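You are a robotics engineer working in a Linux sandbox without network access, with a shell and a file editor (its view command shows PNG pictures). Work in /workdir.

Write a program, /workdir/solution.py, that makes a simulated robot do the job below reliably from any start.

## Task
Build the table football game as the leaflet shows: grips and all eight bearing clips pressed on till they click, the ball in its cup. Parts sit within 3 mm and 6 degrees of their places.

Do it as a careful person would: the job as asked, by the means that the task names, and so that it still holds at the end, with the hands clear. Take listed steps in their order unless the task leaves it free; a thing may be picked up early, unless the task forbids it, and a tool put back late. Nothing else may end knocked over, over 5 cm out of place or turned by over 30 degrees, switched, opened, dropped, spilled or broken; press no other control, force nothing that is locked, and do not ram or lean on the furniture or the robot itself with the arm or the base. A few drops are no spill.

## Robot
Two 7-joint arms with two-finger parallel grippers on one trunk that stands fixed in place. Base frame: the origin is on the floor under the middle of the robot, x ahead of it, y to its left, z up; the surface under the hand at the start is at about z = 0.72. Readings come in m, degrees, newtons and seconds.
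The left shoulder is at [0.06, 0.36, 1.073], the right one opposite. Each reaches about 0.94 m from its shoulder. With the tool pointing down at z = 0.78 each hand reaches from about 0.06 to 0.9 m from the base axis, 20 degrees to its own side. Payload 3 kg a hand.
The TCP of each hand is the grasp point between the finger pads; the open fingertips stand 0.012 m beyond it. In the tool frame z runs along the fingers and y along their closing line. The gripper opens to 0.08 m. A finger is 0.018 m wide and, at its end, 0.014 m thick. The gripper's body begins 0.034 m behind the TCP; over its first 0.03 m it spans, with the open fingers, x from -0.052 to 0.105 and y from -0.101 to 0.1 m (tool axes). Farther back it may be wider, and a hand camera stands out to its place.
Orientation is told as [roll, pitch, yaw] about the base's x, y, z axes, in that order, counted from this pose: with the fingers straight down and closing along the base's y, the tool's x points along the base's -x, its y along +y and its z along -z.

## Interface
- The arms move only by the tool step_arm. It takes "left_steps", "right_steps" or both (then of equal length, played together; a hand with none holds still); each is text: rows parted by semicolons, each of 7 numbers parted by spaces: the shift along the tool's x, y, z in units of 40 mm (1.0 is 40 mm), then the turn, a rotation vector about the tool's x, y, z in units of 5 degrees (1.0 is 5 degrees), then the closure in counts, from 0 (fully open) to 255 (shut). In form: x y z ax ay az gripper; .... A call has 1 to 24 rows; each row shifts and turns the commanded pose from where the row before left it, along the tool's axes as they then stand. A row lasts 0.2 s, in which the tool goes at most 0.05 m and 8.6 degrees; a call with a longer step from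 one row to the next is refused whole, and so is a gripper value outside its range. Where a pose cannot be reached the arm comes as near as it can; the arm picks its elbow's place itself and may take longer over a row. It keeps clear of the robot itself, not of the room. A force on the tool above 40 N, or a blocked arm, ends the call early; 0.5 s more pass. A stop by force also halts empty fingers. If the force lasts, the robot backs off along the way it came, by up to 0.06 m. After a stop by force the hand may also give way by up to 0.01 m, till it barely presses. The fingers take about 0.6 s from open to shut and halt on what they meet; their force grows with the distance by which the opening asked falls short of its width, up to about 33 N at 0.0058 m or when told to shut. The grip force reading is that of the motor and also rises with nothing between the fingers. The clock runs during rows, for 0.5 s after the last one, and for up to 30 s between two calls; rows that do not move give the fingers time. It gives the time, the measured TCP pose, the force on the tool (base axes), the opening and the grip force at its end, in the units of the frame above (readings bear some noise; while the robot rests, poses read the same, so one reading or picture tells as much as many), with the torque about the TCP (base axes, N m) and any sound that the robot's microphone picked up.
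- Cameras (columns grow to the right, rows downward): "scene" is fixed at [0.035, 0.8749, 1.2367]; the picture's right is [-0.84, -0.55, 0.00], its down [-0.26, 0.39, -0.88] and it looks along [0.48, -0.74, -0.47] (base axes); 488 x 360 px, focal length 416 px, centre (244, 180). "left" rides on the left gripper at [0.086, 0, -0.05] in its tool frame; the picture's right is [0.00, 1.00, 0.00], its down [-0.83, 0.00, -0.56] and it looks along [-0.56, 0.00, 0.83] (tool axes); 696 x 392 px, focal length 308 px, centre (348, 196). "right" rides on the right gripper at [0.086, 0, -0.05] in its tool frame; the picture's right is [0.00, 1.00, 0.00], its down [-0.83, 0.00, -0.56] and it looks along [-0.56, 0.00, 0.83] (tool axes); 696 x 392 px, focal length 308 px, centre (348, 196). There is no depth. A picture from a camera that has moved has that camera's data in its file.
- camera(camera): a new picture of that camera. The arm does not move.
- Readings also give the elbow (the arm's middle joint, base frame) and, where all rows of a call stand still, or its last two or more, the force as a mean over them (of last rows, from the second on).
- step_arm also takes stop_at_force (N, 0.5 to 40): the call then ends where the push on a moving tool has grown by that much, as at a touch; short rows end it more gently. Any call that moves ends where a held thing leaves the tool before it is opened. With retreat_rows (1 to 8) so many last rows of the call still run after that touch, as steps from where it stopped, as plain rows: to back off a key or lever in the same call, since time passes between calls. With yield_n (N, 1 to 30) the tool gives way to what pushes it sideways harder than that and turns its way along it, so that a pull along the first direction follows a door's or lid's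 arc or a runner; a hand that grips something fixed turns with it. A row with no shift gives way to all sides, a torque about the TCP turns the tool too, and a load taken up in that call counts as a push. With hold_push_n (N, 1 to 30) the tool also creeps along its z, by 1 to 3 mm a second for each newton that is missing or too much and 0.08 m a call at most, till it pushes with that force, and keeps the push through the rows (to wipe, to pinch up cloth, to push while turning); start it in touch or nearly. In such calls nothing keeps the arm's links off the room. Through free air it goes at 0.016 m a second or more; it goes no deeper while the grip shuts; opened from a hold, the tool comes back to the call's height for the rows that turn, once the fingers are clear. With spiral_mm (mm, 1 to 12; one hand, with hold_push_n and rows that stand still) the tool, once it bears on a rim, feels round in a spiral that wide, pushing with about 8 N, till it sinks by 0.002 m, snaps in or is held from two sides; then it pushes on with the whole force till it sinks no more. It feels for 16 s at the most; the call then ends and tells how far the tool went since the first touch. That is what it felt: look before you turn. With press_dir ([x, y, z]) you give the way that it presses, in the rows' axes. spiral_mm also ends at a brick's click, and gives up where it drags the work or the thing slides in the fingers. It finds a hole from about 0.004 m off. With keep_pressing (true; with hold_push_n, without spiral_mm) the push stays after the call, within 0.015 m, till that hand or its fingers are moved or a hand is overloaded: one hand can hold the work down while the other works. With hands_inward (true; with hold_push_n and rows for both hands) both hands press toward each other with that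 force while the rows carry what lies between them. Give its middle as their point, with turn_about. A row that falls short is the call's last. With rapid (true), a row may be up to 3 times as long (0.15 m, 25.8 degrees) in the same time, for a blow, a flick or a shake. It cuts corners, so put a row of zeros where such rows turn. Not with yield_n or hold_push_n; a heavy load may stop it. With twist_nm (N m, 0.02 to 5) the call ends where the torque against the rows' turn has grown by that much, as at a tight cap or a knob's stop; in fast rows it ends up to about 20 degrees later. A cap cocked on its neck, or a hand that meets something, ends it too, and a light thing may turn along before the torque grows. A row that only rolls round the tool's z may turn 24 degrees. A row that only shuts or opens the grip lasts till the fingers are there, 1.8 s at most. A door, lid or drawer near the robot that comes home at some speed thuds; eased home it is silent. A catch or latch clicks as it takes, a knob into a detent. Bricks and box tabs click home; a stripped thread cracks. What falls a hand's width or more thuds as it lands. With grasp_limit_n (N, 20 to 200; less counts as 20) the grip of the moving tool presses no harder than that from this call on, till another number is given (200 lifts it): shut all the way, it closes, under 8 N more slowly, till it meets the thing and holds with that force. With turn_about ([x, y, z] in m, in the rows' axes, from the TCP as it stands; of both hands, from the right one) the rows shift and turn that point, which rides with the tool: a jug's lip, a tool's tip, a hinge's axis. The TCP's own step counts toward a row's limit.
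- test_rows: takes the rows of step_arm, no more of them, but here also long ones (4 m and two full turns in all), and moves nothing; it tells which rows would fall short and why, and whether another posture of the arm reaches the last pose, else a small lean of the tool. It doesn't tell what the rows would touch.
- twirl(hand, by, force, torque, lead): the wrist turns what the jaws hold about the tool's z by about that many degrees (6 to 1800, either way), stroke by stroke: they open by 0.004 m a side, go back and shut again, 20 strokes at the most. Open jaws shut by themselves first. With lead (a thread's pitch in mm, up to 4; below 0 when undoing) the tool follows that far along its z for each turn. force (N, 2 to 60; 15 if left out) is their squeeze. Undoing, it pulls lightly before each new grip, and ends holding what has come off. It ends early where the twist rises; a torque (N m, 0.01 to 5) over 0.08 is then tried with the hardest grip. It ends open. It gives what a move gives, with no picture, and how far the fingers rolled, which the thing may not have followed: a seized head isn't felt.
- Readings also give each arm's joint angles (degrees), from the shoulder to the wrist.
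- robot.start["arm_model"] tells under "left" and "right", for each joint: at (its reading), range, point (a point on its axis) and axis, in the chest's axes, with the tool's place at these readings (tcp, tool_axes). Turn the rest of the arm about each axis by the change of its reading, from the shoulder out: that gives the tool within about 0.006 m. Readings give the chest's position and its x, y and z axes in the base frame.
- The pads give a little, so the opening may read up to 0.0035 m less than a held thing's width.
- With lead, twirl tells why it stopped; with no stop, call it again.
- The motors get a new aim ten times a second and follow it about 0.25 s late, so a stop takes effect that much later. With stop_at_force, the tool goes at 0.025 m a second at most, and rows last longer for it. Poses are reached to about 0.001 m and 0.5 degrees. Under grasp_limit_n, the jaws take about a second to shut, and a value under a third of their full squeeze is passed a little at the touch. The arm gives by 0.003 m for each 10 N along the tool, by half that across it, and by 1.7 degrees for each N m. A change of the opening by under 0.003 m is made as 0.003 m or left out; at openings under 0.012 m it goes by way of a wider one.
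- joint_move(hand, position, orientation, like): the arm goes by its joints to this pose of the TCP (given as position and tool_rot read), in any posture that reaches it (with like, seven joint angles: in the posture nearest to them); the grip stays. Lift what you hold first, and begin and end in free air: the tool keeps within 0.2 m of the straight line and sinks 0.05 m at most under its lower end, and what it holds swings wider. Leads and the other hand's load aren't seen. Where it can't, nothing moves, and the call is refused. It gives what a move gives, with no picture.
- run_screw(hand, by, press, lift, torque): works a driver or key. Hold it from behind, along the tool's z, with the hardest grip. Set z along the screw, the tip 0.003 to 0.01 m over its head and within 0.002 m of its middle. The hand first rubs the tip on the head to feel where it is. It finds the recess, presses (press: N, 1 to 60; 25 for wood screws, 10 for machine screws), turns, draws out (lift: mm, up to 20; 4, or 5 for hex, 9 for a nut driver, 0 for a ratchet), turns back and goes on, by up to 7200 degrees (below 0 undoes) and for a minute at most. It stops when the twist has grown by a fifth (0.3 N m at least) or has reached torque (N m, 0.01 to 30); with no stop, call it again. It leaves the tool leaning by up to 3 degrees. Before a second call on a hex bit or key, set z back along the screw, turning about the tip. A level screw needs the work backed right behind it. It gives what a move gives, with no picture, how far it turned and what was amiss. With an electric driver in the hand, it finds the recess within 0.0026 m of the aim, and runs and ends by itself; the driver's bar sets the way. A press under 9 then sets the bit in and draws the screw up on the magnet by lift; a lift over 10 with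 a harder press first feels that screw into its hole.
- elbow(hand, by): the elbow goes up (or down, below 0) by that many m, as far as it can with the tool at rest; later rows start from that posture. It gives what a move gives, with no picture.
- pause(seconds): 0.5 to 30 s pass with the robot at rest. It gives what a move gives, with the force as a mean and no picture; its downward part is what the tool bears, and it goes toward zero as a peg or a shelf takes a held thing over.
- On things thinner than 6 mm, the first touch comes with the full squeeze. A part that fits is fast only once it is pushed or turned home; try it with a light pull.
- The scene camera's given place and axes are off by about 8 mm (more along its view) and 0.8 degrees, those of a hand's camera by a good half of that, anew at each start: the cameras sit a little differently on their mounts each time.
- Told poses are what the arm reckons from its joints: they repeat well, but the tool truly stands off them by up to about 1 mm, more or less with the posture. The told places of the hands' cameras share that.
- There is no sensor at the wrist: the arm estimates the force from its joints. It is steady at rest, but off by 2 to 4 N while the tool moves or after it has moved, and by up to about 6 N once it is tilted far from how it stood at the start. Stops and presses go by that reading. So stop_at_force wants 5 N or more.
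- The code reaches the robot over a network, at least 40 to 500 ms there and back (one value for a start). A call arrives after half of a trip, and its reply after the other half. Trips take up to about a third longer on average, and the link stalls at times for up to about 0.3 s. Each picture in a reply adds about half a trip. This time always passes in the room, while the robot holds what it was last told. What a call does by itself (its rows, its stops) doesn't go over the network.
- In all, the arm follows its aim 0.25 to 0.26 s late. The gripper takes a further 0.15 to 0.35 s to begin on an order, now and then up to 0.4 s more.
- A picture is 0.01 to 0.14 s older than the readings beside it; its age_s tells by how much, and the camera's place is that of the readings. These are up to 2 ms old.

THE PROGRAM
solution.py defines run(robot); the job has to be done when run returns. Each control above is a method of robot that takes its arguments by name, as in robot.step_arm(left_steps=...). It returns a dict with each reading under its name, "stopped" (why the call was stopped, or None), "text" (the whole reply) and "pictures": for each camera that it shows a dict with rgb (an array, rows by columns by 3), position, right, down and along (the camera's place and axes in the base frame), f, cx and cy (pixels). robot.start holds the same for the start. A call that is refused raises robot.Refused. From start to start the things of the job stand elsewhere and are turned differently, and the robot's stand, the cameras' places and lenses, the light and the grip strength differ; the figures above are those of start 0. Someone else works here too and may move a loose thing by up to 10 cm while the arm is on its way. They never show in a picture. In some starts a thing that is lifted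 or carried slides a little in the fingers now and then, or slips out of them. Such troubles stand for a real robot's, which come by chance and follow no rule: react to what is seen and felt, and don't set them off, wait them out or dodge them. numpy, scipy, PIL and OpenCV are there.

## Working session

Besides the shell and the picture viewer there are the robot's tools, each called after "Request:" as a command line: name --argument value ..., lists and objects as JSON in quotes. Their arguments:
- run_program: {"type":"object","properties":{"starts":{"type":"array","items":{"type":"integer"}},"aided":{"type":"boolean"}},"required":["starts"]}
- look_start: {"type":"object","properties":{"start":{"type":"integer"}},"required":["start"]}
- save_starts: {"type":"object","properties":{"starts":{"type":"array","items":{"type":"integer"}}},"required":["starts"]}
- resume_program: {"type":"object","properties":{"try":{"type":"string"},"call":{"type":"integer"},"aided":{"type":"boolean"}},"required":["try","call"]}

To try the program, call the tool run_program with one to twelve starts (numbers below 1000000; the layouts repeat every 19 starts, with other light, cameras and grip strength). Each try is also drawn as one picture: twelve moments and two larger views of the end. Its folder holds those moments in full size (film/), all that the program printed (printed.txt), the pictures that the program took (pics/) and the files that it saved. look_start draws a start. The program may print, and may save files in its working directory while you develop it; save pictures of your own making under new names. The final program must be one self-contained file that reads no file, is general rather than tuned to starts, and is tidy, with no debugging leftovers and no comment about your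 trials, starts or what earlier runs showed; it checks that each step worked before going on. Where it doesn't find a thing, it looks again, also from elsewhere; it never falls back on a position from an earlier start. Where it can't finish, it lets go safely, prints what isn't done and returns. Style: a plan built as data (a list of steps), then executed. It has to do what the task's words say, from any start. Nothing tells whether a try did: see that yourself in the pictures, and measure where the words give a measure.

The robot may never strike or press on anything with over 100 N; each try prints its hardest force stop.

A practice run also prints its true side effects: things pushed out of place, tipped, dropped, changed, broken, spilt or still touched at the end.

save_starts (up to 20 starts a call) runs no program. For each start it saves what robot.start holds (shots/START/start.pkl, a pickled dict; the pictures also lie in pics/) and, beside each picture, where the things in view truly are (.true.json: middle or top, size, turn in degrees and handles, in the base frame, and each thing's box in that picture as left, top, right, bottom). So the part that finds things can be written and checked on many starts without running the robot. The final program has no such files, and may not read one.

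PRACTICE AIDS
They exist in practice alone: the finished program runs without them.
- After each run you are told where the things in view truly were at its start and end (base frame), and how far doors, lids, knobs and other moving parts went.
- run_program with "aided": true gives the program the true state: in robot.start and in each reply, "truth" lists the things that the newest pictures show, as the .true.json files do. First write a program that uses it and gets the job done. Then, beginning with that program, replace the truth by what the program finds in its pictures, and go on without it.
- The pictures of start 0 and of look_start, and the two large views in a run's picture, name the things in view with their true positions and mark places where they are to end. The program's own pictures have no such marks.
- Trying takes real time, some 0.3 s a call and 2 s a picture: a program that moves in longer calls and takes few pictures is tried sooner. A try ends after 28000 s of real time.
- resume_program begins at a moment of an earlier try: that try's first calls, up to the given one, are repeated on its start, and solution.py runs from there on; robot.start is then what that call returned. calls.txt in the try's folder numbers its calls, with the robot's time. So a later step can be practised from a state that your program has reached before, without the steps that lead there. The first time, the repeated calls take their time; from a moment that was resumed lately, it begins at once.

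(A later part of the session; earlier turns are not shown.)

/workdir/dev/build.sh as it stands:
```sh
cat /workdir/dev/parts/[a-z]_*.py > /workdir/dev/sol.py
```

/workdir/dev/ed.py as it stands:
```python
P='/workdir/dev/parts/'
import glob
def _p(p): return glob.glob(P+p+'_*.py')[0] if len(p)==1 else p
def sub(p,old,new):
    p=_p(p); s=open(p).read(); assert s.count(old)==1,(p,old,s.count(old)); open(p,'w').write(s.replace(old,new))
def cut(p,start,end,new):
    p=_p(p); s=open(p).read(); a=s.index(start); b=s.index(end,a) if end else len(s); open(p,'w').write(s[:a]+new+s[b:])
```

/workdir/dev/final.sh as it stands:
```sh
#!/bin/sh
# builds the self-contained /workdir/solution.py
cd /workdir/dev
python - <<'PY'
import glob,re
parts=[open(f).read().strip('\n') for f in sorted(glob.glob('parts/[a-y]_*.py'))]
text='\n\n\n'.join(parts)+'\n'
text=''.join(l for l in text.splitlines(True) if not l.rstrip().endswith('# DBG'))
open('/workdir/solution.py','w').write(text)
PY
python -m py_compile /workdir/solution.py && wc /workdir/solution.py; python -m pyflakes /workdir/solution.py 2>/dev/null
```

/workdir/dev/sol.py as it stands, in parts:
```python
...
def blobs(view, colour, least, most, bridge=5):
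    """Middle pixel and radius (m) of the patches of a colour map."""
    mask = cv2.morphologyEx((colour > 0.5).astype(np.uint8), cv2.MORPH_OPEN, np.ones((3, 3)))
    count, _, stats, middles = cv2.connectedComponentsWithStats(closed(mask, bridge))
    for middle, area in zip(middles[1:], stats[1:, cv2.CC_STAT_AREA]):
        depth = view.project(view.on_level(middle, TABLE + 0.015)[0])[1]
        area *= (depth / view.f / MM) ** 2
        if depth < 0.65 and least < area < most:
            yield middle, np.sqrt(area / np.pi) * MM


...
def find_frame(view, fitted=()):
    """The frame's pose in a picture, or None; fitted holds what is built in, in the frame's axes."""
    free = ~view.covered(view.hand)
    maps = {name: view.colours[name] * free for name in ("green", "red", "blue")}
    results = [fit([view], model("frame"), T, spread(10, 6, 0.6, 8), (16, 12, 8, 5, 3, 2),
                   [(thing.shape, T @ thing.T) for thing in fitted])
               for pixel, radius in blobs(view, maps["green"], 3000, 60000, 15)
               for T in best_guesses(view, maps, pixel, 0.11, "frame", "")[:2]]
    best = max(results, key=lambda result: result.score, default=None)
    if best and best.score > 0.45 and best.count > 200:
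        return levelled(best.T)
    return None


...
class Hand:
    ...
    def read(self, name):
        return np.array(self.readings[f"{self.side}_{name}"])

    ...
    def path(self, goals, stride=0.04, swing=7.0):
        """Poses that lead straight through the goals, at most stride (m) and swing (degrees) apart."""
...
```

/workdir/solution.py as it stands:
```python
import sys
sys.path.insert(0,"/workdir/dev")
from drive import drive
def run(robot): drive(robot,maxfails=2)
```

View /workdir/tmp/a.png

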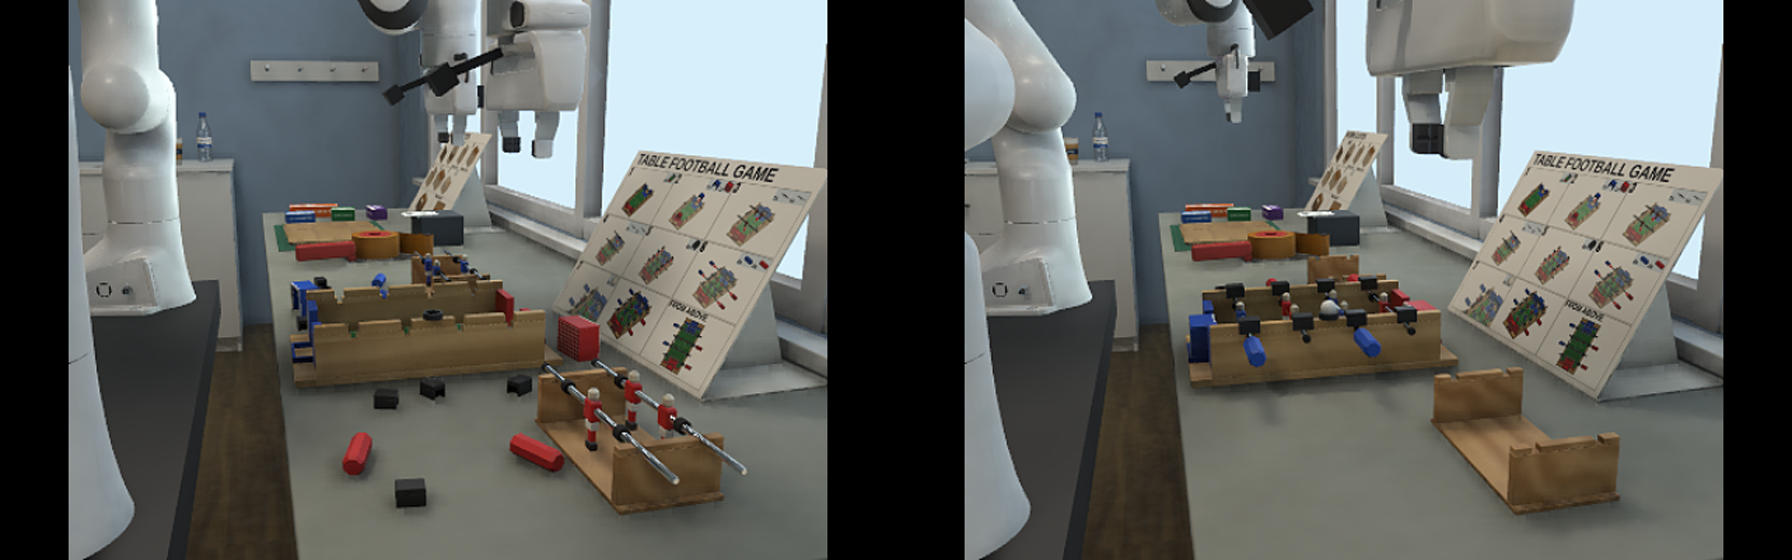

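```bash
cd /workdir; sh dev/final.sh; python - <<'E'
import ast,re,collections
s=open('/workdir/solution.py').read(); t=ast.parse(s)
words=collections.Counter(re.findall(r'[A-Za-z_][A-Za-z_0-9]*',s))
names=[n.name for n in ast.walk(t) if isinstance(n,(ast.FunctionDef,ast.ClassDef))]+[x.id for n in t.body if isinstance(n,ast.Assign) for g in n.targets for x in ast.walk(g) if isinstance(x,ast.Name)]
print('used once:',[n for n in names if words[n]<2])
for f in ast.walk(t):
    if isinstance(f,ast.FunctionDef):
        st={x.id for x in ast.walk(f) if isinstance(x,ast.Name) and isinstance(x.ctx,ast.Store)}|{a.arg for a in f.args.args}; ld={x.id for x in ast.walk(f) if isinstance(x,ast.Name) and isinstance(x.ctx,ast.Load)}
        if st-ld-{'_','self','step'}: print('unused in',f.name,st-ld-{'_','self','step'})
print('longest line',max(map(len,s.splitlines())), 'prints',s.count('print('))
E
grep -n "#" solution.py | grep -v -- "-----" | cut -c1-170; grep -n -i "start [0-9]\|trial\|earlier run\|truth\|DBG" solution.py
```

```text
  2178  13476 109256 /workdir/solution.py
used once: ['run', '__str__']
unused in blobs {'count'}
unused in find_frame {'radius'}
longest line 154 prints 2
101:# The edges of what is "shiny" (steel, goal posts) are not used for fitting.
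475:        # What stands out of its surroundings is a real edge; a shadow's soft border does not.
591:# Per paint: the kinds that a blob of it may be, the blob's area in mm^2, and the maps that the scan uses.
707:# For parts that have fallen: the ways to lie that differ in outline, and the turns that leave the outline much alike.
761:    if kind == "clip" and guess and best.lead < 50:  # in doubt it counts as toppled, so that it is moved and examined again
825:# What is printed on the leaflet: the kind of mark, mm up the board, mm across it, and its weight.
1283:        self.built = {}      # step: its part, in the frame's axes
1285:        self.ground = None   # points that are known to lie on the table
1286:        self.edge = 0.0      # how far ahead the table begins
1287:        self.fallen = set()  # names of parts that may lie in any way
1288:        self.disproved = []  # places where a close look found nothing
1289:        self.drawn = {}      # the frame or a rack: how far it has been drawn aside
1291:        self.bad_trips = []  # hands and poses at which the present step has had trouble
1311:    # ---- moving
1388:    # ---- looking
1563:# The slide (mm) in the fingers that the camera tells for certain.
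1565:# Told to shut by this much more than a part allows, the fingers hold with their full force.
1567:# How far the frame or a rack may be drawn from its place.
1870:# Offsets (mm) from a seat, across the way in, that are tried in turn.
2166:        except (Trouble, ValueError, cv2.error) as trouble:  # the latter two: a picture that makes no sense
```

```bash
cd /workdir; cat > /tmp/e.py <<'E'
import sys; sys.path.insert(0,'/workdir/dev')
from ed import *
sub('d',"# Per paint: the kinds that a blob of it may be, the blob's area in mm^2, and the maps that the scan uses.","# Per paint: the kinds that a blob of it may be, and the blob's least and greatest area in mm^2.")
sub('d','count, _, stats, middles = cv2.connectedComponentsWithStats','_, _, stats, middles = cv2.connectedComponentsWithStats')
sub('d','for pixel, radius in blobs(view, maps["green"]','for pixel, _ in blobs(view, maps["green"]')
E
python /tmp/e.py; sh dev/build.sh; sh dev/final.sh; cp solution.py dev/solution_031.py; cp -r dev/parts dev/parts_v031
```

```text
  2178  13473 109237 /workdir/solution.py
```

Request:
run_program --starts '[300,301,302,303,304,305,306,307,308,309,310,311]' --aided false

```text
start 300: the program ran to its end; ended at 1012 s after 639 calls; force stops 0; side effects: none; picture: runs/031_start300/film.png
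truly, at the start (base frame, m): table football frame middle [0.478, -0.113, 0.763], turned -91.0 degrees; keeper rod middle [0.54, -0.438, 0.763], turned 90.0 degrees; striker rod middle [0.6, -0.438, 0.763], turned -90.0 degrees; red goal middle [0.657, -0.278, 0.744], turned -72.0 degrees; striker rod middle [0.54, 0.258, 0.763], turned 90.0 degrees; keeper rod middle [0.6, 0.258, 0.763], turned -90.0 degrees; blue goal middle [0.663, 0.23, 0.744], turned -136.0 degrees; game ball middle [0.293, 0.366, 0.73], turned 71.0 degrees; rod grip middle [0.334, -0.337, 0.73], turned -174.0 degrees; rod grip middle [0.402, -0.529, 0.73], turned 111.0 degrees; bearing clip middle [0.468, -0.374, 0.729], turned -69.0 degrees; bearing clip middle [0.44, -0.317, 0.729], turned -121.0 degrees; bearing clip middle [0.317, -0.467, 0.729], turned 4.0 degrees; rod grip middle [0.487, 0.24, 0.73], turned -29.0 degrees; rod grip middle [0.461, 0.344, 0.73], turned 1.0 degrees; bearing clip middle [0.406, 0.198, 0.729], turned -41.0 degrees
truly, at the end (base frame, m): table football frame middle [0.415, -0.125, 0.763], turned -91.0 degrees; keeper rod middle [0.312, -0.14, 0.771], turned 179.0 degrees; striker rod middle [0.448, -0.142, 0.771], turned 179.0 degrees; red goal middle [0.262, -0.126, 0.757], turned 89.0 degrees; striker rod middle [0.381, -0.115, 0.771], turned 94.0 degrees; keeper rod middle [0.515, -0.117, 0.771], turned 149.0 degrees; blue goal middle [0.567, -0.131, 0.757], turned -91.0 degrees; game ball middle [0.293, 0.366, 0.73], turned 71.0 degrees; rod grip middle [0.37, -0.48, 0.73], turned -178.0 degrees; rod grip middle [0.402, -0.529, 0.73], turned 111.0 degrees; bearing clip middle [0.516, -0.039, 0.796], turned -91.0 degrees; bearing clip middle [0.313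, -0.218, 0.796], turned 89.0 degrees; bearing clip middle [0.379, -0.219, 0.796], turned -91.0 degrees; bearing clip middle [0.513, -0.221, 0.796], turned -91.0 degrees; rod grip middle [0.487, 0.24, 0.73], turned -29.0 degrees; rod grip middle [0.461, 0.344, 0.73], turned 1.0 degrees
press red grip on the red keeper rod: no hand can reach the place of the grip
press red grip on the red keeper rod: no hand can reach the place of the grip
press red grip on the red keeper rod: no hand can reach the place of the grip
press red grip on the red keeper rod: no hand can reach the place of the grip
press red grip on the red keeper rod: no hand can reach the place of the grip
press red grip on the red keeper rod: no hand can reach the place of the grip
Not done: press red grip on the red keeper rod; press red grip on the red striker rod; press blue grip on the blue striker rod; press blue grip on the blue keeper rod; straighten rods; place ball; straighten rods

start 301: the program ran to its end; ended at 1338 s after 876 calls; force stops 0; side effects: none; picture: runs/031_start301/film.png
truly, at the start (base frame, m): table football frame middle [0.545, -0.003, 0.763], turned -102.0 degrees; keeper rod middle [0.59, -0.388, 0.763], turned 90.0 degrees; striker rod middle [0.65, -0.388, 0.763], turned -90.0 degrees; red goal middle [0.361, -0.436, 0.744], turned 130.0 degrees; striker rod middle [0.59, 0.308, 0.763], turned 90.0 degrees; keeper rod middle [0.65, 0.308, 0.763], turned -90.0 degrees; blue goal middle [0.387, 0.201, 0.744], turned 2.0 degrees; game ball middle [0.465, 0.454, 0.73], turned 138.0 degrees; rod grip middle [0.536, -0.282, 0.73], turned 164.0 degrees; rod grip middle [0.537, -0.42, 0.73], turned 173.0 degrees; bearing clip middle [0.376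, -0.186, 0.729], turned 137.0 degrees; bearing clip middle [0.451, -0.228, 0.729], turned -36.0 degrees; bearing clip middle [0.433, -0.408, 0.729], turned -121.0 degrees; bearing clip middle [0.564, -0.208, 0.729], turned -156.0 degrees; rod grip middle [0.542, 0.227, 0.73], turned -46.0 degrees; rod grip middle [0.504, 0.354, 0.73], turned -32.0 degrees
truly, at the end (base frame, m): table football frame middle [0.546, -0.003, 0.763], turned -102.0 degrees; keeper rod middle [0.445, 0.002, 0.771], turned -12.0 degrees; striker rod middle [0.575, -0.026, 0.771], turned 168.0 degrees; red goal middle [0.396, 0.025, 0.757], turned 78.0 degrees; striker rod middle [0.515, 0.015, 0.771], turned -36.0 degrees; keeper rod middle [0.646, -0.014, 0.771], turned 168.0 degrees; blue goal middle [0.694, -0.037, 0.757], turned -101.0 degrees; game ball middle [0.564, 0.082, 0.811], turned -53.0 degrees; rod grip middle [0.416, -0.134, 0.782], turned -12.0 degrees; rod grip middle [0.547, -0.162, 0.782], turned -12.0 degrees; bearing clip middle [0.429, -0.075, 0.796], turned 78.0 degrees; bearing clip middle [0.662, 0.063, 0.796], turned -102.0 degrees; bearing clip middle [0.493, -0.088, 0.796], turned -102.0 degrees; bearing clip middle [0.597, 0.076, 0.796], turned -102.0 degrees; rod grip middle [0.674, 0.122, 0.782], turned 168.0 degrees; rod grip middle [0.543, 0.151, 0.782], turned -12.0 degrees
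The game is built.

start 302: the program ran to its end; ended at 1805 s after 1051 calls; force stops 0; side effects: none; picture: runs/031_start302/film.png
truly, at the start (base frame, m): table football frame middle [0.57, 0.011, 0.763], turned -78.0 degrees; keeper rod middle [0.64, -0.338, 0.763], turned 90.0 degrees; striker rod middle [0.7, -0.338, 0.763], turned -90.0 degrees; red goal middle [0.552, -0.285, 0.744], turned -61.0 degrees; striker rod middle [0.64, 0.358, 0.763], turned 90.0 degrees; keeper rod middle [0.7, 0.358, 0.763], turned -90.0 degrees; blue goal middle [0.796, 0.248, 0.744], turned -71.0 degrees; game ball middle [0.457, 0.543, 0.73], turned -27.0 degrees; rod grip middle [0.476, -0.198, 0.73], turned 114.0 degrees; rod grip middle [0.476, -0.352, 0.73], turned 167.0 degrees; bearing clip middle [0.576, -0.213, 0.729], turned 74.0 degrees; bearing clip middle [0.419, -0.417, 0.729], turned 147.0 degrees; bearing clip middle [0.767, -0.171, 0.729], turned -98.0 degrees; bearing clip middle [0.456, -0.279, 0.729], turned 0.0 degrees; rod grip middle [0.548, 0.315, 0.73], turned -38.0 degrees; rod grip middle [0.525, 0.41, 0.73], turned -27.0 degrees
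truly, at the end (base frame, m): table football frame middle [0.568, 0.009, 0.763], turned -77.0 degrees; keeper rod middle [0.473, -0.028, 0.771], turned -167.0 degrees; striker rod middle [0.604, 0.002, 0.771], turned 13.0 degrees; red goal middle [0.42, -0.027, 0.757], turned 102.0 degrees; striker rod middle [0.533, 0.011, 0.771], turned -167.0 degrees; keeper rod middle [0.663, 0.041, 0.771], turned -167.0 degrees; blue goal middle [0.717, 0.039, 0.757], turned -78.0 degrees; rod grip middle [0.504, -0.164, 0.782], turned 13.0 degrees; rod grip middle [0.634, -0.134, 0.782], turned 13.0 degrees; bearing clip middle [0.621, -0.076, 0.796], turned 103.0 degrees; bearing clip middle [0.555, -0.09, 0.796], turned -77.0 degrees; bearing clip middle [0.49, -0.105, 0.796], turned -77.0 degrees; rod grip middle [0.503, 0.146, 0.782], turned 12.0 degrees; bearing clip middle [0.686, -0.061, 0.796], turned 103.0 degrees; bearing clip middle [0.451, 0.073, 0.796], turned 103.0 degrees; grip ring middle [0.52, -0.73, 0.728], turned -90.0 degrees
lower red goal: the right hand fell short by 1 mm (stopped in row 3 (right hand): the held thing left the tool; the commanded pose is now the measured one)
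press clip on the blue keeper rod at the cup's wall: the fingers did not shut on the clip as they should
press blue grip on the blue keeper rod: the left arm was stopped: stopped (left hand): the held thing left the tool; the commanded pose is now the measured one
The game is built.

start 303: the program ran to its end; ended at 1504 s after 845 calls; force stops 0; side effects: none; picture: runs/031_start303/film.png
truly, at the start (base frame, m): table football frame middle [0.619, 0.03, 0.763], turned -87.0 degrees; keeper rod middle [0.69, -0.288, 0.763], turned 90.0 degrees; striker rod middle [0.75, -0.288, 0.763], turned -90.0 degrees; red goal middle [0.536, -0.324, 0.744], turned -159.0 degrees; striker rod middle [0.69, 0.408, 0.763], turned 90.0 degrees; keeper rod middle [0.75, 0.408, 0.763], turned -90.0 degrees; blue goal middle [0.662, 0.205, 0.744], turned 118.0 degrees; game ball middle [0.552, 0.269, 0.73], turned 6.0 degrees; rod grip middle [0.628, -0.207, 0.73], turned 157.0 degrees; rod grip middle [0.634, -0.386, 0.73], turned 141.0 degrees; bearing clip middle [0.644, -0.122, 0.729], turned -11.0 degrees; bearing clip middle [0.581, -0.161, 0.729], turned -51.0 degrees; bearing clip middle [0.479, -0.189, 0.729], turned -152.0 degrees; bearing clip middle [0.565, -0.235, 0.729], turned 58.0 degrees; rod grip middle [0.608, 0.375, 0.73], turned -25.0 degrees; rod grip middle [0.514, 0.383, 0.73], turned -53.0 degrees
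truly, at the end (base frame, m): table football frame middle [0.618, 0.031, 0.763], turned -86.0 degrees; keeper rod middle [0.52, 0.008, 0.771], turned 4.0 degrees; striker rod middle [0.653, 0.018, 0.771], turned -176.0 degrees; red goal middle [0.467, 0.017, 0.757], turned 94.0 degrees; striker rod middle [0.584, 0.039, 0.771], turned -176.0 degrees; keeper rod middle [0.717, 0.048, 0.771], turned -176.0 degrees; blue goal middle [0.77, 0.037, 0.757], turned -86.0 degrees; game ball middle [0.612, 0.118, 0.811], turned 10.0 degrees; rod grip middle [0.528, -0.13, 0.782], turned -177.0 degrees; rod grip middle [0.662, -0.12, 0.782], turned -178.0 degrees; bearing clip middle [0.524, -0.07, 0.796], turned 94.0 degrees; bearing clip middle [0.513, 0.112, 0.796], turned -86.0 degrees; bearing clip middle [0.59, -0.066, 0.796], turned 94.0 degrees; bearing clip middle [0.712, 0.124, 0.796], turned -86.0 degrees; rod grip middle [0.575, 0.178, 0.782], turned 3.0 degrees; rod grip middle [0.709, 0.187, 0.782], turned -176.0 degrees
make room: the fingers did not shut on the clip as they should
The game is built.

start 304: the program ran to its end; ended at 2134 s after 1196 calls; force stops 0; side effects: none; picture: runs/031_start304/film.png
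truly, at the start (base frame, m): table football frame middle [0.498, 0.045, 0.763], turned -91.0 degrees; keeper rod middle [0.54, -0.338, 0.763], turned 90.0 degrees; striker rod middle [0.6, -0.338, 0.763], turned -90.0 degrees; red goal middle [0.587, -0.154, 0.744], turned 88.0 degrees; striker rod middle [0.54, 0.358, 0.763], turned 90.0 degrees; keeper rod middle [0.6, 0.358, 0.763], turned -90.0 degrees; blue goal middle [0.39, 0.344, 0.744], turned 151.0 degrees; game ball middle [0.695, 0.374, 0.73], turned 124.0 degrees; rod grip middle [0.448, -0.315, 0.73], turned 137.0 degrees; rod grip middle [0.32, -0.267, 0.73], turned 157.0 degrees; bearing clip middle [0.428, -0.203, 0.729], turned -38.0 degrees; bearing clip middle [0.482, -0.132, 0.729], turned 164.0 degrees; bearing clip middle [0.396, -0.283, 0.729], turned -104.0 degrees; bearing clip middle [0.489, -0.389, 0.729], turned -61.0 degrees; rod grip middle [0.453, 0.271, 0.73], turned -61.0 degrees; rod grip middle [0.427, 0.448, 0.73], turned -55.0 degrees
truly, at the end (base frame, m): table football frame middle [0.5, 0.085, 0.763], turned -91.0 degrees; keeper rod middle [0.397, 0.073, 0.771], turned 179.0 degrees; striker rod middle [0.533, 0.07, 0.771], turned 179.0 degrees; red goal middle [0.348, 0.085, 0.757], turned 89.0 degrees; striker rod middle [0.463, 0.094, 0.771], turned 179.0 degrees; keeper rod middle [0.6, 0.093, 0.771], turned -1.0 degrees; blue goal middle [0.651, 0.08, 0.757], turned -91.0 degrees; game ball middle [0.695, 0.374, 0.73], turned 124.0 degrees; rod grip middle [0.397, -0.066, 0.782], turned 174.0 degrees; rod grip middle [0.531, -0.069, 0.782], turned 179.0 degrees; bearing clip middle [0.535, 0.172, 0.796], turned 89.0 degrees; bearing clip middle [0.398, -0.007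, 0.796], turned 89.0 degrees; bearing clip middle [0.464, -0.008, 0.796], turned -91.0 degrees; bearing clip middle [0.598, -0.011, 0.796], turned 89.0 degrees; rod grip middle [0.469, 0.233, 0.782], turned 179.0 degrees; rod grip middle [0.427, 0.448, 0.73], turned -55.0 degrees
make room: the left arm was stopped: stopped (left hand): the held thing left the tool; the commanded pose is now the measured one
press clip on the red striker rod at the wall without the cup: the right arm was stopped: stopped (right hand): the held thing left the tool; the commanded pose is now the measured one
press blue grip on the blue keeper rod: no hand can reach the place of the grip
press blue grip on the blue keeper rod: no hand can reach the place of the grip
press blue grip on the blue keeper rod: no hand can reach the place of the grip
press blue grip on the blue keeper rod: no hand can reach the place of the grip
press blue grip on the blue keeper rod: no hand can reach the place of the grip
press blue grip on the blue keeper rod: no hand can reach the place of the grip
Not done: press blue grip on the blue keeper rod; straighten rods; place ball; straighten rods

start 305: the program ran to its end; ended at 1401 s after 838 calls; force stops 0; side effects: none; picture: runs/031_start305/film.png
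truly, at the start (base frame, m): table football frame middle [0.557, -0.084, 0.763], turned -94.0 degrees; keeper rod middle [0.64, -0.438, 0.763], turned 90.0 degrees; striker rod middle [0.7, -0.438, 0.763], turned -90.0 degrees; red goal middle [0.505, -0.257, 0.744], turned 161.0 degrees; striker rod middle [0.64, 0.258, 0.763], turned 90.0 degrees; keeper rod middle [0.7, 0.258, 0.763], turned -90.0 degrees; blue goal middle [0.758, 0.17, 0.744], turned -90.0 degrees; game ball middle [0.47, 0.068, 0.73], turned 70.0 degrees; rod grip middle [0.561, -0.407, 0.73], turned 160.0 degrees; rod grip middle [0.532, -0.524, 0.73], turned 111.0 degrees; bearing clip middle [0.449, -0.397, 0.729], turned -27.0 degrees; bearing clip middle [0.412, -0.278, 0.729], turned -92.0 degrees; bearing clip middle [0.901, -0.352, 0.729], turned 82.0 degrees; bearing clip middle [0.598, -0.554, 0.729], turned -170.0 degrees; rod grip middle [0.41, 0.198, 0.73], turned -41.0 degrees; rod grip middle [0.541, 0.261, 0.73], turned -15.0 degrees
truly, at the end (base frame, m): table football frame middle [0.56, -0.086, 0.763], turned -94.0 degrees; keeper rod middle [0.458, -0.096, 0.771], turned -4.0 degrees; striker rod middle [0.592, -0.105, 0.771], turned -4.0 degrees; red goal middle [0.408, -0.08, 0.757], turned 86.0 degrees; striker rod middle [0.526, -0.075, 0.771], turned -4.0 degrees; keeper rod middle [0.66, -0.083, 0.771], turned 176.0 degrees; blue goal middle [0.711, -0.099, 0.757], turned -94.0 degrees; game ball middle [0.565, 0.001, 0.811], turned -115.0 degrees; rod grip middle [0.449, -0.235, 0.782], turned 176.0 degrees; rod grip middle [0.583, -0.244, 0.782], turned -3.0 degrees; bearing clip middle [0.454, -0.173, 0.796], turned -94.0 degrees; bearing clip middle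 [0.519, -0.178, 0.796], turned 86.0 degrees; bearing clip middle [0.665, -0.005, 0.796], turned 86.0 degrees; bearing clip middle [0.587, -0.182, 0.796], turned -94.0 degrees; rod grip middle [0.536, 0.063, 0.782], turned 178.0 degrees; rod grip middle [0.669, 0.056, 0.782], turned 176.0 degrees
lower blue goal: the goal does not go in
press clip on the blue striker rod at the wall without the cup: the fingers did not shut on the clip as they should
The game is built.

start 306: the program ran to its end; ended at 1175 s after 804 calls; force stops 0; side effects: none; picture: runs/031_start306/film.png
truly, at the start (base frame, m): table football frame middle [0.565, -0.026, 0.763], turned -93.0 degrees; keeper rod middle [0.64, -0.388, 0.763], turned 90.0 degrees; striker rod middle [0.7, -0.388, 0.763], turned -90.0 degrees; red goal middle [0.756, -0.321, 0.744], turned -44.0 degrees; striker rod middle [0.64, 0.308, 0.763], turned 90.0 degrees; keeper rod middle [0.7, 0.308, 0.763], turned -90.0 degrees; blue goal middle [0.565, 0.136, 0.744], turned 26.0 degrees; game ball middle [0.581, 0.328, 0.73], turned -62.0 degrees; rod grip middle [0.411, -0.298, 0.73], turned 170.0 degrees; rod grip middle [0.517, -0.374, 0.73], turned -175.0 degrees; bearing clip middle [0.548, -0.183, 0.729], turned 38.0 degrees; bearing clip middle [0.485, -0.441, 0.729], turned 73.0 degrees; bearing clip middle [0.62, -0.204, 0.729], turned 124.0 degrees; bearing clip middle [0.473, -0.503, 0.729], turned -123.0 degrees; rod grip middle [0.52, 0.285, 0.73], turned -51.0 degrees; rod grip middle [0.446, 0.226, 0.73], turned -37.0 degrees
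truly, at the end (base frame, m): table football frame middle [0.563, -0.028, 0.763], turned -93.0 degrees; keeper rod middle [0.463, -0.041, 0.771], turned -3.0 degrees; striker rod middle [0.597, -0.047, 0.771], turned -3.0 degrees; red goal middle [0.412, -0.025, 0.757], turned 87.0 degrees; striker rod middle [0.53, -0.017, 0.771], turned 177.0 degrees; keeper rod middle [0.664, -0.024, 0.771], turned 177.0 degrees; blue goal middle [0.716, -0.038, 0.757], turned -93.0 degrees; game ball middle [0.567, 0.059, 0.811], turned 116.0 degrees; rod grip middle [0.456, -0.18, 0.782], turned 177.0 degrees; rod grip middle [0.59, -0.186, 0.782], turned -3.0 degrees; bearing clip middle [0.459, -0.118, 0.796], turned -93.0 degrees; bearing clip middle [0.593, -0.124, 0.796], turned 87.0 degrees; bearing clip middle [0.525, -0.121, 0.796], turned -93.0 degrees; bearing clip middle [0.659, -0.127, 0.796], turned 87.0 degrees; rod grip middle [0.671, 0.114, 0.782], turned -3.0 degrees; rod grip middle [0.537, 0.122, 0.782], turned 178.0 degrees
The game is built.

start 307: the program ran to its end; ended at 1673 s after 1052 calls; force stops 0; side effects: none; picture: runs/031_start307/film.png
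truly, at the start (base frame, m): table football frame middle [0.583, -0.048, 0.763], turned -96.0 degrees; keeper rod middle [0.64, -0.438, 0.763], turned 90.0 degrees; striker rod middle [0.7, -0.438, 0.763], turned -90.0 degrees; red goal middle [0.477, -0.498, 0.744], turned 109.0 degrees; striker rod middle [0.64, 0.258, 0.763], turned 90.0 degrees; keeper rod middle [0.7, 0.258, 0.763], turned -90.0 degrees; blue goal middle [0.568, 0.13, 0.744], turned -12.0 degrees; game ball middle [0.424, 0.195, 0.73], turned -159.0 degrees; rod grip middle [0.461, -0.275, 0.73], turned 140.0 degrees; rod grip middle [0.524, -0.406, 0.73], turned 132.0 degrees; bearing clip middle [0.546, -0.26, 0.729], turned 42.0 degrees; bearing clip middle [0.506, -0.308, 0.729], turned -12.0 degrees; bearing clip middle [0.386, -0.351, 0.729], turned -89.0 degrees; bearing clip middle [0.542, -0.204, 0.729], turned -84.0 degrees; rod grip middle [0.492, 0.191, 0.73], turned -37.0 degrees; rod grip middle [0.6, 0.263, 0.73], turned -45.0 degrees
truly, at the end (base frame, m): table football frame middle [0.579, -0.047, 0.763], turned -96.0 degrees; keeper rod middle [0.478, -0.052, 0.771], turned -6.0 degrees; striker rod middle [0.611, -0.068, 0.771], turned 174.0 degrees; red goal middle [0.428, -0.035, 0.757], turned 84.0 degrees; striker rod middle [0.547, -0.036, 0.771], turned -178.0 degrees; keeper rod middle [0.68, -0.048, 0.771], turned 174.0 degrees; blue goal middle [0.73, -0.067, 0.757], turned -96.0 degrees; game ball middle [0.588, 0.039, 0.811], turned -30.0 degrees; rod grip middle [0.463, -0.19, 0.782], turned 174.0 degrees; rod grip middle [0.597, -0.206, 0.782], turned 174.0 degrees; bearing clip middle [0.47, -0.131, 0.796], turned 84.0 degrees; bearing clip middle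 [0.688, 0.03, 0.796], turned -96.0 degrees; bearing clip middle [0.603, -0.145, 0.796], turned -96.0 degrees; bearing clip middle [0.536, -0.138, 0.796], turned -96.0 degrees; rod grip middle [0.561, 0.103, 0.782], turned 174.0 degrees; rod grip middle [0.694, 0.09, 0.782], turned 174.0 degrees
straighten rods: the rod does not stay as it is set
straighten rods: the rod does not stay as it is set
The game is built.

start 308: the program ran to its end; ended at 1396 s after 870 calls; force stops 0; side effects: none; picture: runs/031_start308/film.png
truly, at the start (base frame, m): table football frame middle [0.562, -0.001, 0.763], turned -93.0 degrees; keeper rod middle [0.59, -0.338, 0.763], turned 90.0 degrees; striker rod middle [0.65, -0.338, 0.763], turned -90.0 degrees; red goal middle [0.516, -0.179, 0.744], turned 121.0 degrees; striker rod middle [0.59, 0.358, 0.763], turned 90.0 degrees; keeper rod middle [0.65, 0.358, 0.763], turned -90.0 degrees; blue goal middle [0.339, 0.157, 0.744], turned 24.0 degrees; game ball middle [0.796, 0.304, 0.73], turned 152.0 degrees; rod grip middle [0.445, -0.253, 0.73], turned 114.0 degrees; rod grip middle [0.54, -0.309, 0.73], turned 167.0 degrees; bearing clip middle [0.399, -0.467, 0.729], turned -18.0 degrees; bearing clip middle [0.373, -0.192, 0.729], turned 159.0 degrees; bearing clip middle [0.358, -0.303, 0.729], turned 77.0 degrees; bearing clip middle [0.395, -0.345, 0.729], turned -116.0 degrees; rod grip middle [0.485, 0.298, 0.73], turned -50.0 degrees; rod grip middle [0.401, 0.313, 0.73], turned -3.0 degrees
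truly, at the end (base frame, m): table football frame middle [0.563, -0.002, 0.763], turned -92.0 degrees; keeper rod middle [0.462, -0.014, 0.771], turned -2.0 degrees; striker rod middle [0.596, -0.02, 0.771], turned 6.0 degrees; red goal middle [0.411, 0.002, 0.757], turned 88.0 degrees; striker rod middle [0.529, 0.008, 0.771], turned -19.0 degrees; keeper rod middle [0.663, 0.003, 0.771], turned 178.0 degrees; blue goal middle [0.715, -0.011, 0.757], turned -92.0 degrees; game ball middle [0.567, 0.086, 0.811], turned -164.0 degrees; rod grip middle [0.456, -0.153, 0.782], turned -2.0 degrees; rod grip middle [0.59, -0.158, 0.782], turned 178.0 degrees; bearing clip middle [0.525, -0.094, 0.796], turned 87.0 degrees; bearing clip middle [0.459, -0.092, 0.796], turned 87.0 degrees; bearing clip middle [0.601, 0.085, 0.796], turned 88.0 degrees; bearing clip middle [0.667, 0.082, 0.796], turned -92.0 degrees; rod grip middle [0.535, 0.147, 0.782], turned 179.0 degrees; rod grip middle [0.67, 0.142, 0.782], turned 178.0 degrees
press clip on the red striker rod at the cup's wall: the right arm was stopped: stopped (right hand): the held thing left the tool; the commanded pose is now the measured one
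press red grip on the red striker rod: the right arm was stopped: stopped (right hand): the held thing left the tool; the commanded pose is now the measured one
The game is built.

start 309: the program ran to its end; ended at 1241 s after 763 calls; force stops 0; side effects: none; picture: runs/031_start309/film.png
truly, at the start (base frame, m): table football frame middle [0.552, -0.037, 0.763], turned -88.0 degrees; keeper rod middle [0.59, -0.388, 0.763], turned 90.0 degrees; striker rod middle [0.65, -0.388, 0.763], turned -90.0 degrees; red goal middle [0.467, -0.23, 0.744], turned 116.0 degrees; striker rod middle [0.59, 0.308, 0.763], turned 90.0 degrees; keeper rod middle [0.65, 0.308, 0.763], turned -90.0 degrees; blue goal middle [0.385, 0.413, 0.744], turned 12.0 degrees; game ball middle [0.442, 0.175, 0.73], turned 157.0 degrees; rod grip middle [0.449, -0.381, 0.73], turned 156.0 degrees; rod grip middle [0.405, -0.378, 0.73], turned 137.0 degrees; bearing clip middle [0.699, -0.256, 0.729], turned 142.0 degrees; bearing clip middle [0.717, -0.174, 0.729], turned 75.0 degrees; bearing clip middle [0.507, -0.425, 0.729], turned 86.0 degrees; bearing clip middle [0.495, -0.338, 0.729], turned 92.0 degrees; rod grip middle [0.495, 0.244, 0.73], turned -42.0 degrees; rod grip middle [0.544, 0.255, 0.73], turned -31.0 degrees
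truly, at the end (base frame, m): table football frame middle [0.552, -0.037, 0.763], turned -88.0 degrees; keeper rod middle [0.453, -0.056, 0.771], turned 2.0 degrees; striker rod middle [0.587, -0.053, 0.771], turned -178.0 degrees; red goal middle [0.4, -0.044, 0.757], turned 92.0 degrees; striker rod middle [0.519, -0.028, 0.771], turned 2.0 degrees; keeper rod middle [0.652, -0.026, 0.771], turned -178.0 degrees; blue goal middle [0.704, -0.036, 0.757], turned -89.0 degrees; game ball middle [0.55, 0.051, 0.811], turned -110.0 degrees; rod grip middle [0.456, -0.195, 0.782], turned 2.0 degrees; rod grip middle [0.59, -0.192, 0.782], turned -179.0 degrees; bearing clip middle [0.455, -0.134, 0.796], turned -89.0 degrees; bearing clip middle [0.65, 0.053, 0.796], turned 92.0 degrees; bearing clip middle [0.589, -0.13, 0.796], turned -88.0 degrees; bearing clip middle [0.521, -0.132, 0.796], turned 92.0 degrees; rod grip middle [0.515, 0.111, 0.782], turned 1.0 degrees; rod grip middle [0.649, 0.113, 0.782], turned -178.0 degrees
The game is built.

start 310: the program ran to its end; ended at 1396 s after 917 calls; force stops 0; side effects: none; picture: runs/031_start310/film.png
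truly, at the start (base frame, m): table football frame middle [0.596, 0.072, 0.763], turned -90.0 degrees; keeper rod middle [0.69, -0.288, 0.763], turned 90.0 degrees; striker rod middle [0.75, -0.288, 0.763], turned -90.0 degrees; red goal middle [0.779, -0.082, 0.744], turned 61.0 degrees; striker rod middle [0.69, 0.408, 0.763], turned 90.0 degrees; keeper rod middle [0.75, 0.408, 0.763], turned -90.0 degrees; blue goal middle [0.533, 0.225, 0.744], turned -81.0 degrees; game ball middle [0.584, 0.506, 0.73], turned 5.0 degrees; rod grip middle [0.639, -0.118, 0.73], turned -173.0 degrees; rod grip middle [0.463, -0.232, 0.73], turned 122.0 degrees; bearing clip middle [0.581, -0.185, 0.729], turned 48.0 degrees; bearing clip middle [0.493, -0.068, 0.729], turned -70.0 degrees; bearing clip middle [0.6, -0.396, 0.729], turned 167.0 degrees; bearing clip middle [0.524, -0.419, 0.729], turned -49.0 degrees; rod grip middle [0.615, 0.348, 0.73], turned -16.0 degrees; rod grip middle [0.547, 0.37, 0.73], turned -23.0 degrees
truly, at the end (base frame, m): table football frame middle [0.598, 0.071, 0.763], turned -90.0 degrees; keeper rod middle [0.498, 0.056, 0.771], turned 0.0 degrees; striker rod middle [0.631, 0.056, 0.771], turned 180.0 degrees; red goal middle [0.445, 0.069, 0.757], turned 90.0 degrees; striker rod middle [0.564, 0.082, 0.771], turned -173.0 degrees; keeper rod middle [0.698, 0.08, 0.771], turned 180.0 degrees; blue goal middle [0.749, 0.066, 0.757], turned -90.0 degrees; rod grip middle [0.63, -0.083, 0.782], turned 0.0 degrees; rod grip middle [0.496, -0.083, 0.782], turned 0.0 degrees; bearing clip middle [0.497, -0.022, 0.796], turned 90.0 degrees; bearing clip middle [0.563, -0.023, 0.796], turned 89.0 degrees; bearing clip middle [0.631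, -0.023, 0.796], turned -90.0 degrees; bearing clip middle [0.498, 0.16, 0.796], turned -90.0 degrees; bearing clip middle [0.697, -0.024, 0.796], turned 90.0 degrees; bearing clip middle [0.698, 0.158, 0.796], turned -91.0 degrees; grip ring middle [0.57, -0.68, 0.728], turned -90.0 degrees
The game is built.

start 311: the program ran to its end; ended at 2599 s after 1359 calls; force stops 0; side effects: none; picture: runs/031_start311/film.png
truly, at the start (base frame, m): table football frame middle [0.62, 0.063, 0.763], turned -90.0 degrees; keeper rod middle [0.69, -0.288, 0.763], turned 90.0 degrees; striker rod middle [0.75, -0.288, 0.763], turned -90.0 degrees; red goal middle [0.548, -0.154, 0.744], turned 155.0 degrees; striker rod middle [0.69, 0.408, 0.763], turned 90.0 degrees; keeper rod middle [0.75, 0.408, 0.763], turned -90.0 degrees; blue goal middle [0.606, 0.28, 0.744], turned -41.0 degrees; game ball middle [0.518, 0.298, 0.73], turned -121.0 degrees; rod grip middle [0.613, -0.252, 0.73], turned 128.0 degrees; rod grip middle [0.526, -0.295, 0.73], turned 174.0 degrees; bearing clip middle [0.583, -0.074, 0.729], turned -14.0 degrees; bearing clip middle [0.48, -0.226, 0.729], turned 143.0 degrees; bearing clip middle [0.455, -0.28, 0.729], turned -124.0 degrees; bearing clip middle [0.64, -0.405, 0.729], turned 48.0 degrees; rod grip middle [0.527, 0.395, 0.73], turned -45.0 degrees; rod grip middle [0.466, 0.368, 0.73], turned -32.0 degrees
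truly, at the end (base frame, m): table football frame middle [0.62, 0.066, 0.763], turned -91.0 degrees; keeper rod middle [0.52, 0.051, 0.771], turned -1.0 degrees; striker rod middle [0.654, 0.051, 0.771], turned 158.0 degrees; red goal middle [0.468, 0.065, 0.757], turned 89.0 degrees; striker rod middle [0.587, 0.077, 0.771], turned -173.0 degrees; keeper rod middle [0.721, 0.074, 0.771], turned 179.0 degrees; blue goal middle [0.772, 0.06, 0.757], turned -91.0 degrees; game ball middle [0.622, 0.154, 0.811], turned 148.0 degrees; rod grip middle [0.518, -0.088, 0.782], turned -1.0 degrees; rod grip middle [0.653, -0.088, 0.782], turned 6.0 degrees; bearing clip middle [0.585, -0.028, 0.796], turned -91.0 degrees; bearing clip middle [0.519, -0.027, 0.796], turned 89.0 degrees; bearing clip middle [0.653, -0.029, 0.796], turned -91.0 degrees; bearing clip middle [0.719, -0.03, 0.796], turned -91.0 degrees; rod grip middle [0.589, 0.216, 0.782], turned 180.0 degrees; rod grip middle [0.723, 0.213, 0.782], turned -8.0 degrees
make room: the left arm was stopped: stopped (left hand): the held thing left the tool; the commanded pose is now the measured one
make room: the left arm was stopped: stopped (left hand): the held thing left the tool; the commanded pose is now the measured one
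press clip on the red keeper rod at the cup's wall: the left arm was stopped: stopped (left hand): the held thing left the tool; the commanded pose is now the measured one
press clip on the red keeper rod at the wall without the cup: the right arm was stopped: stopped (right hand): the held thing left the tool; the commanded pose is now the measured one
The game is built.
```

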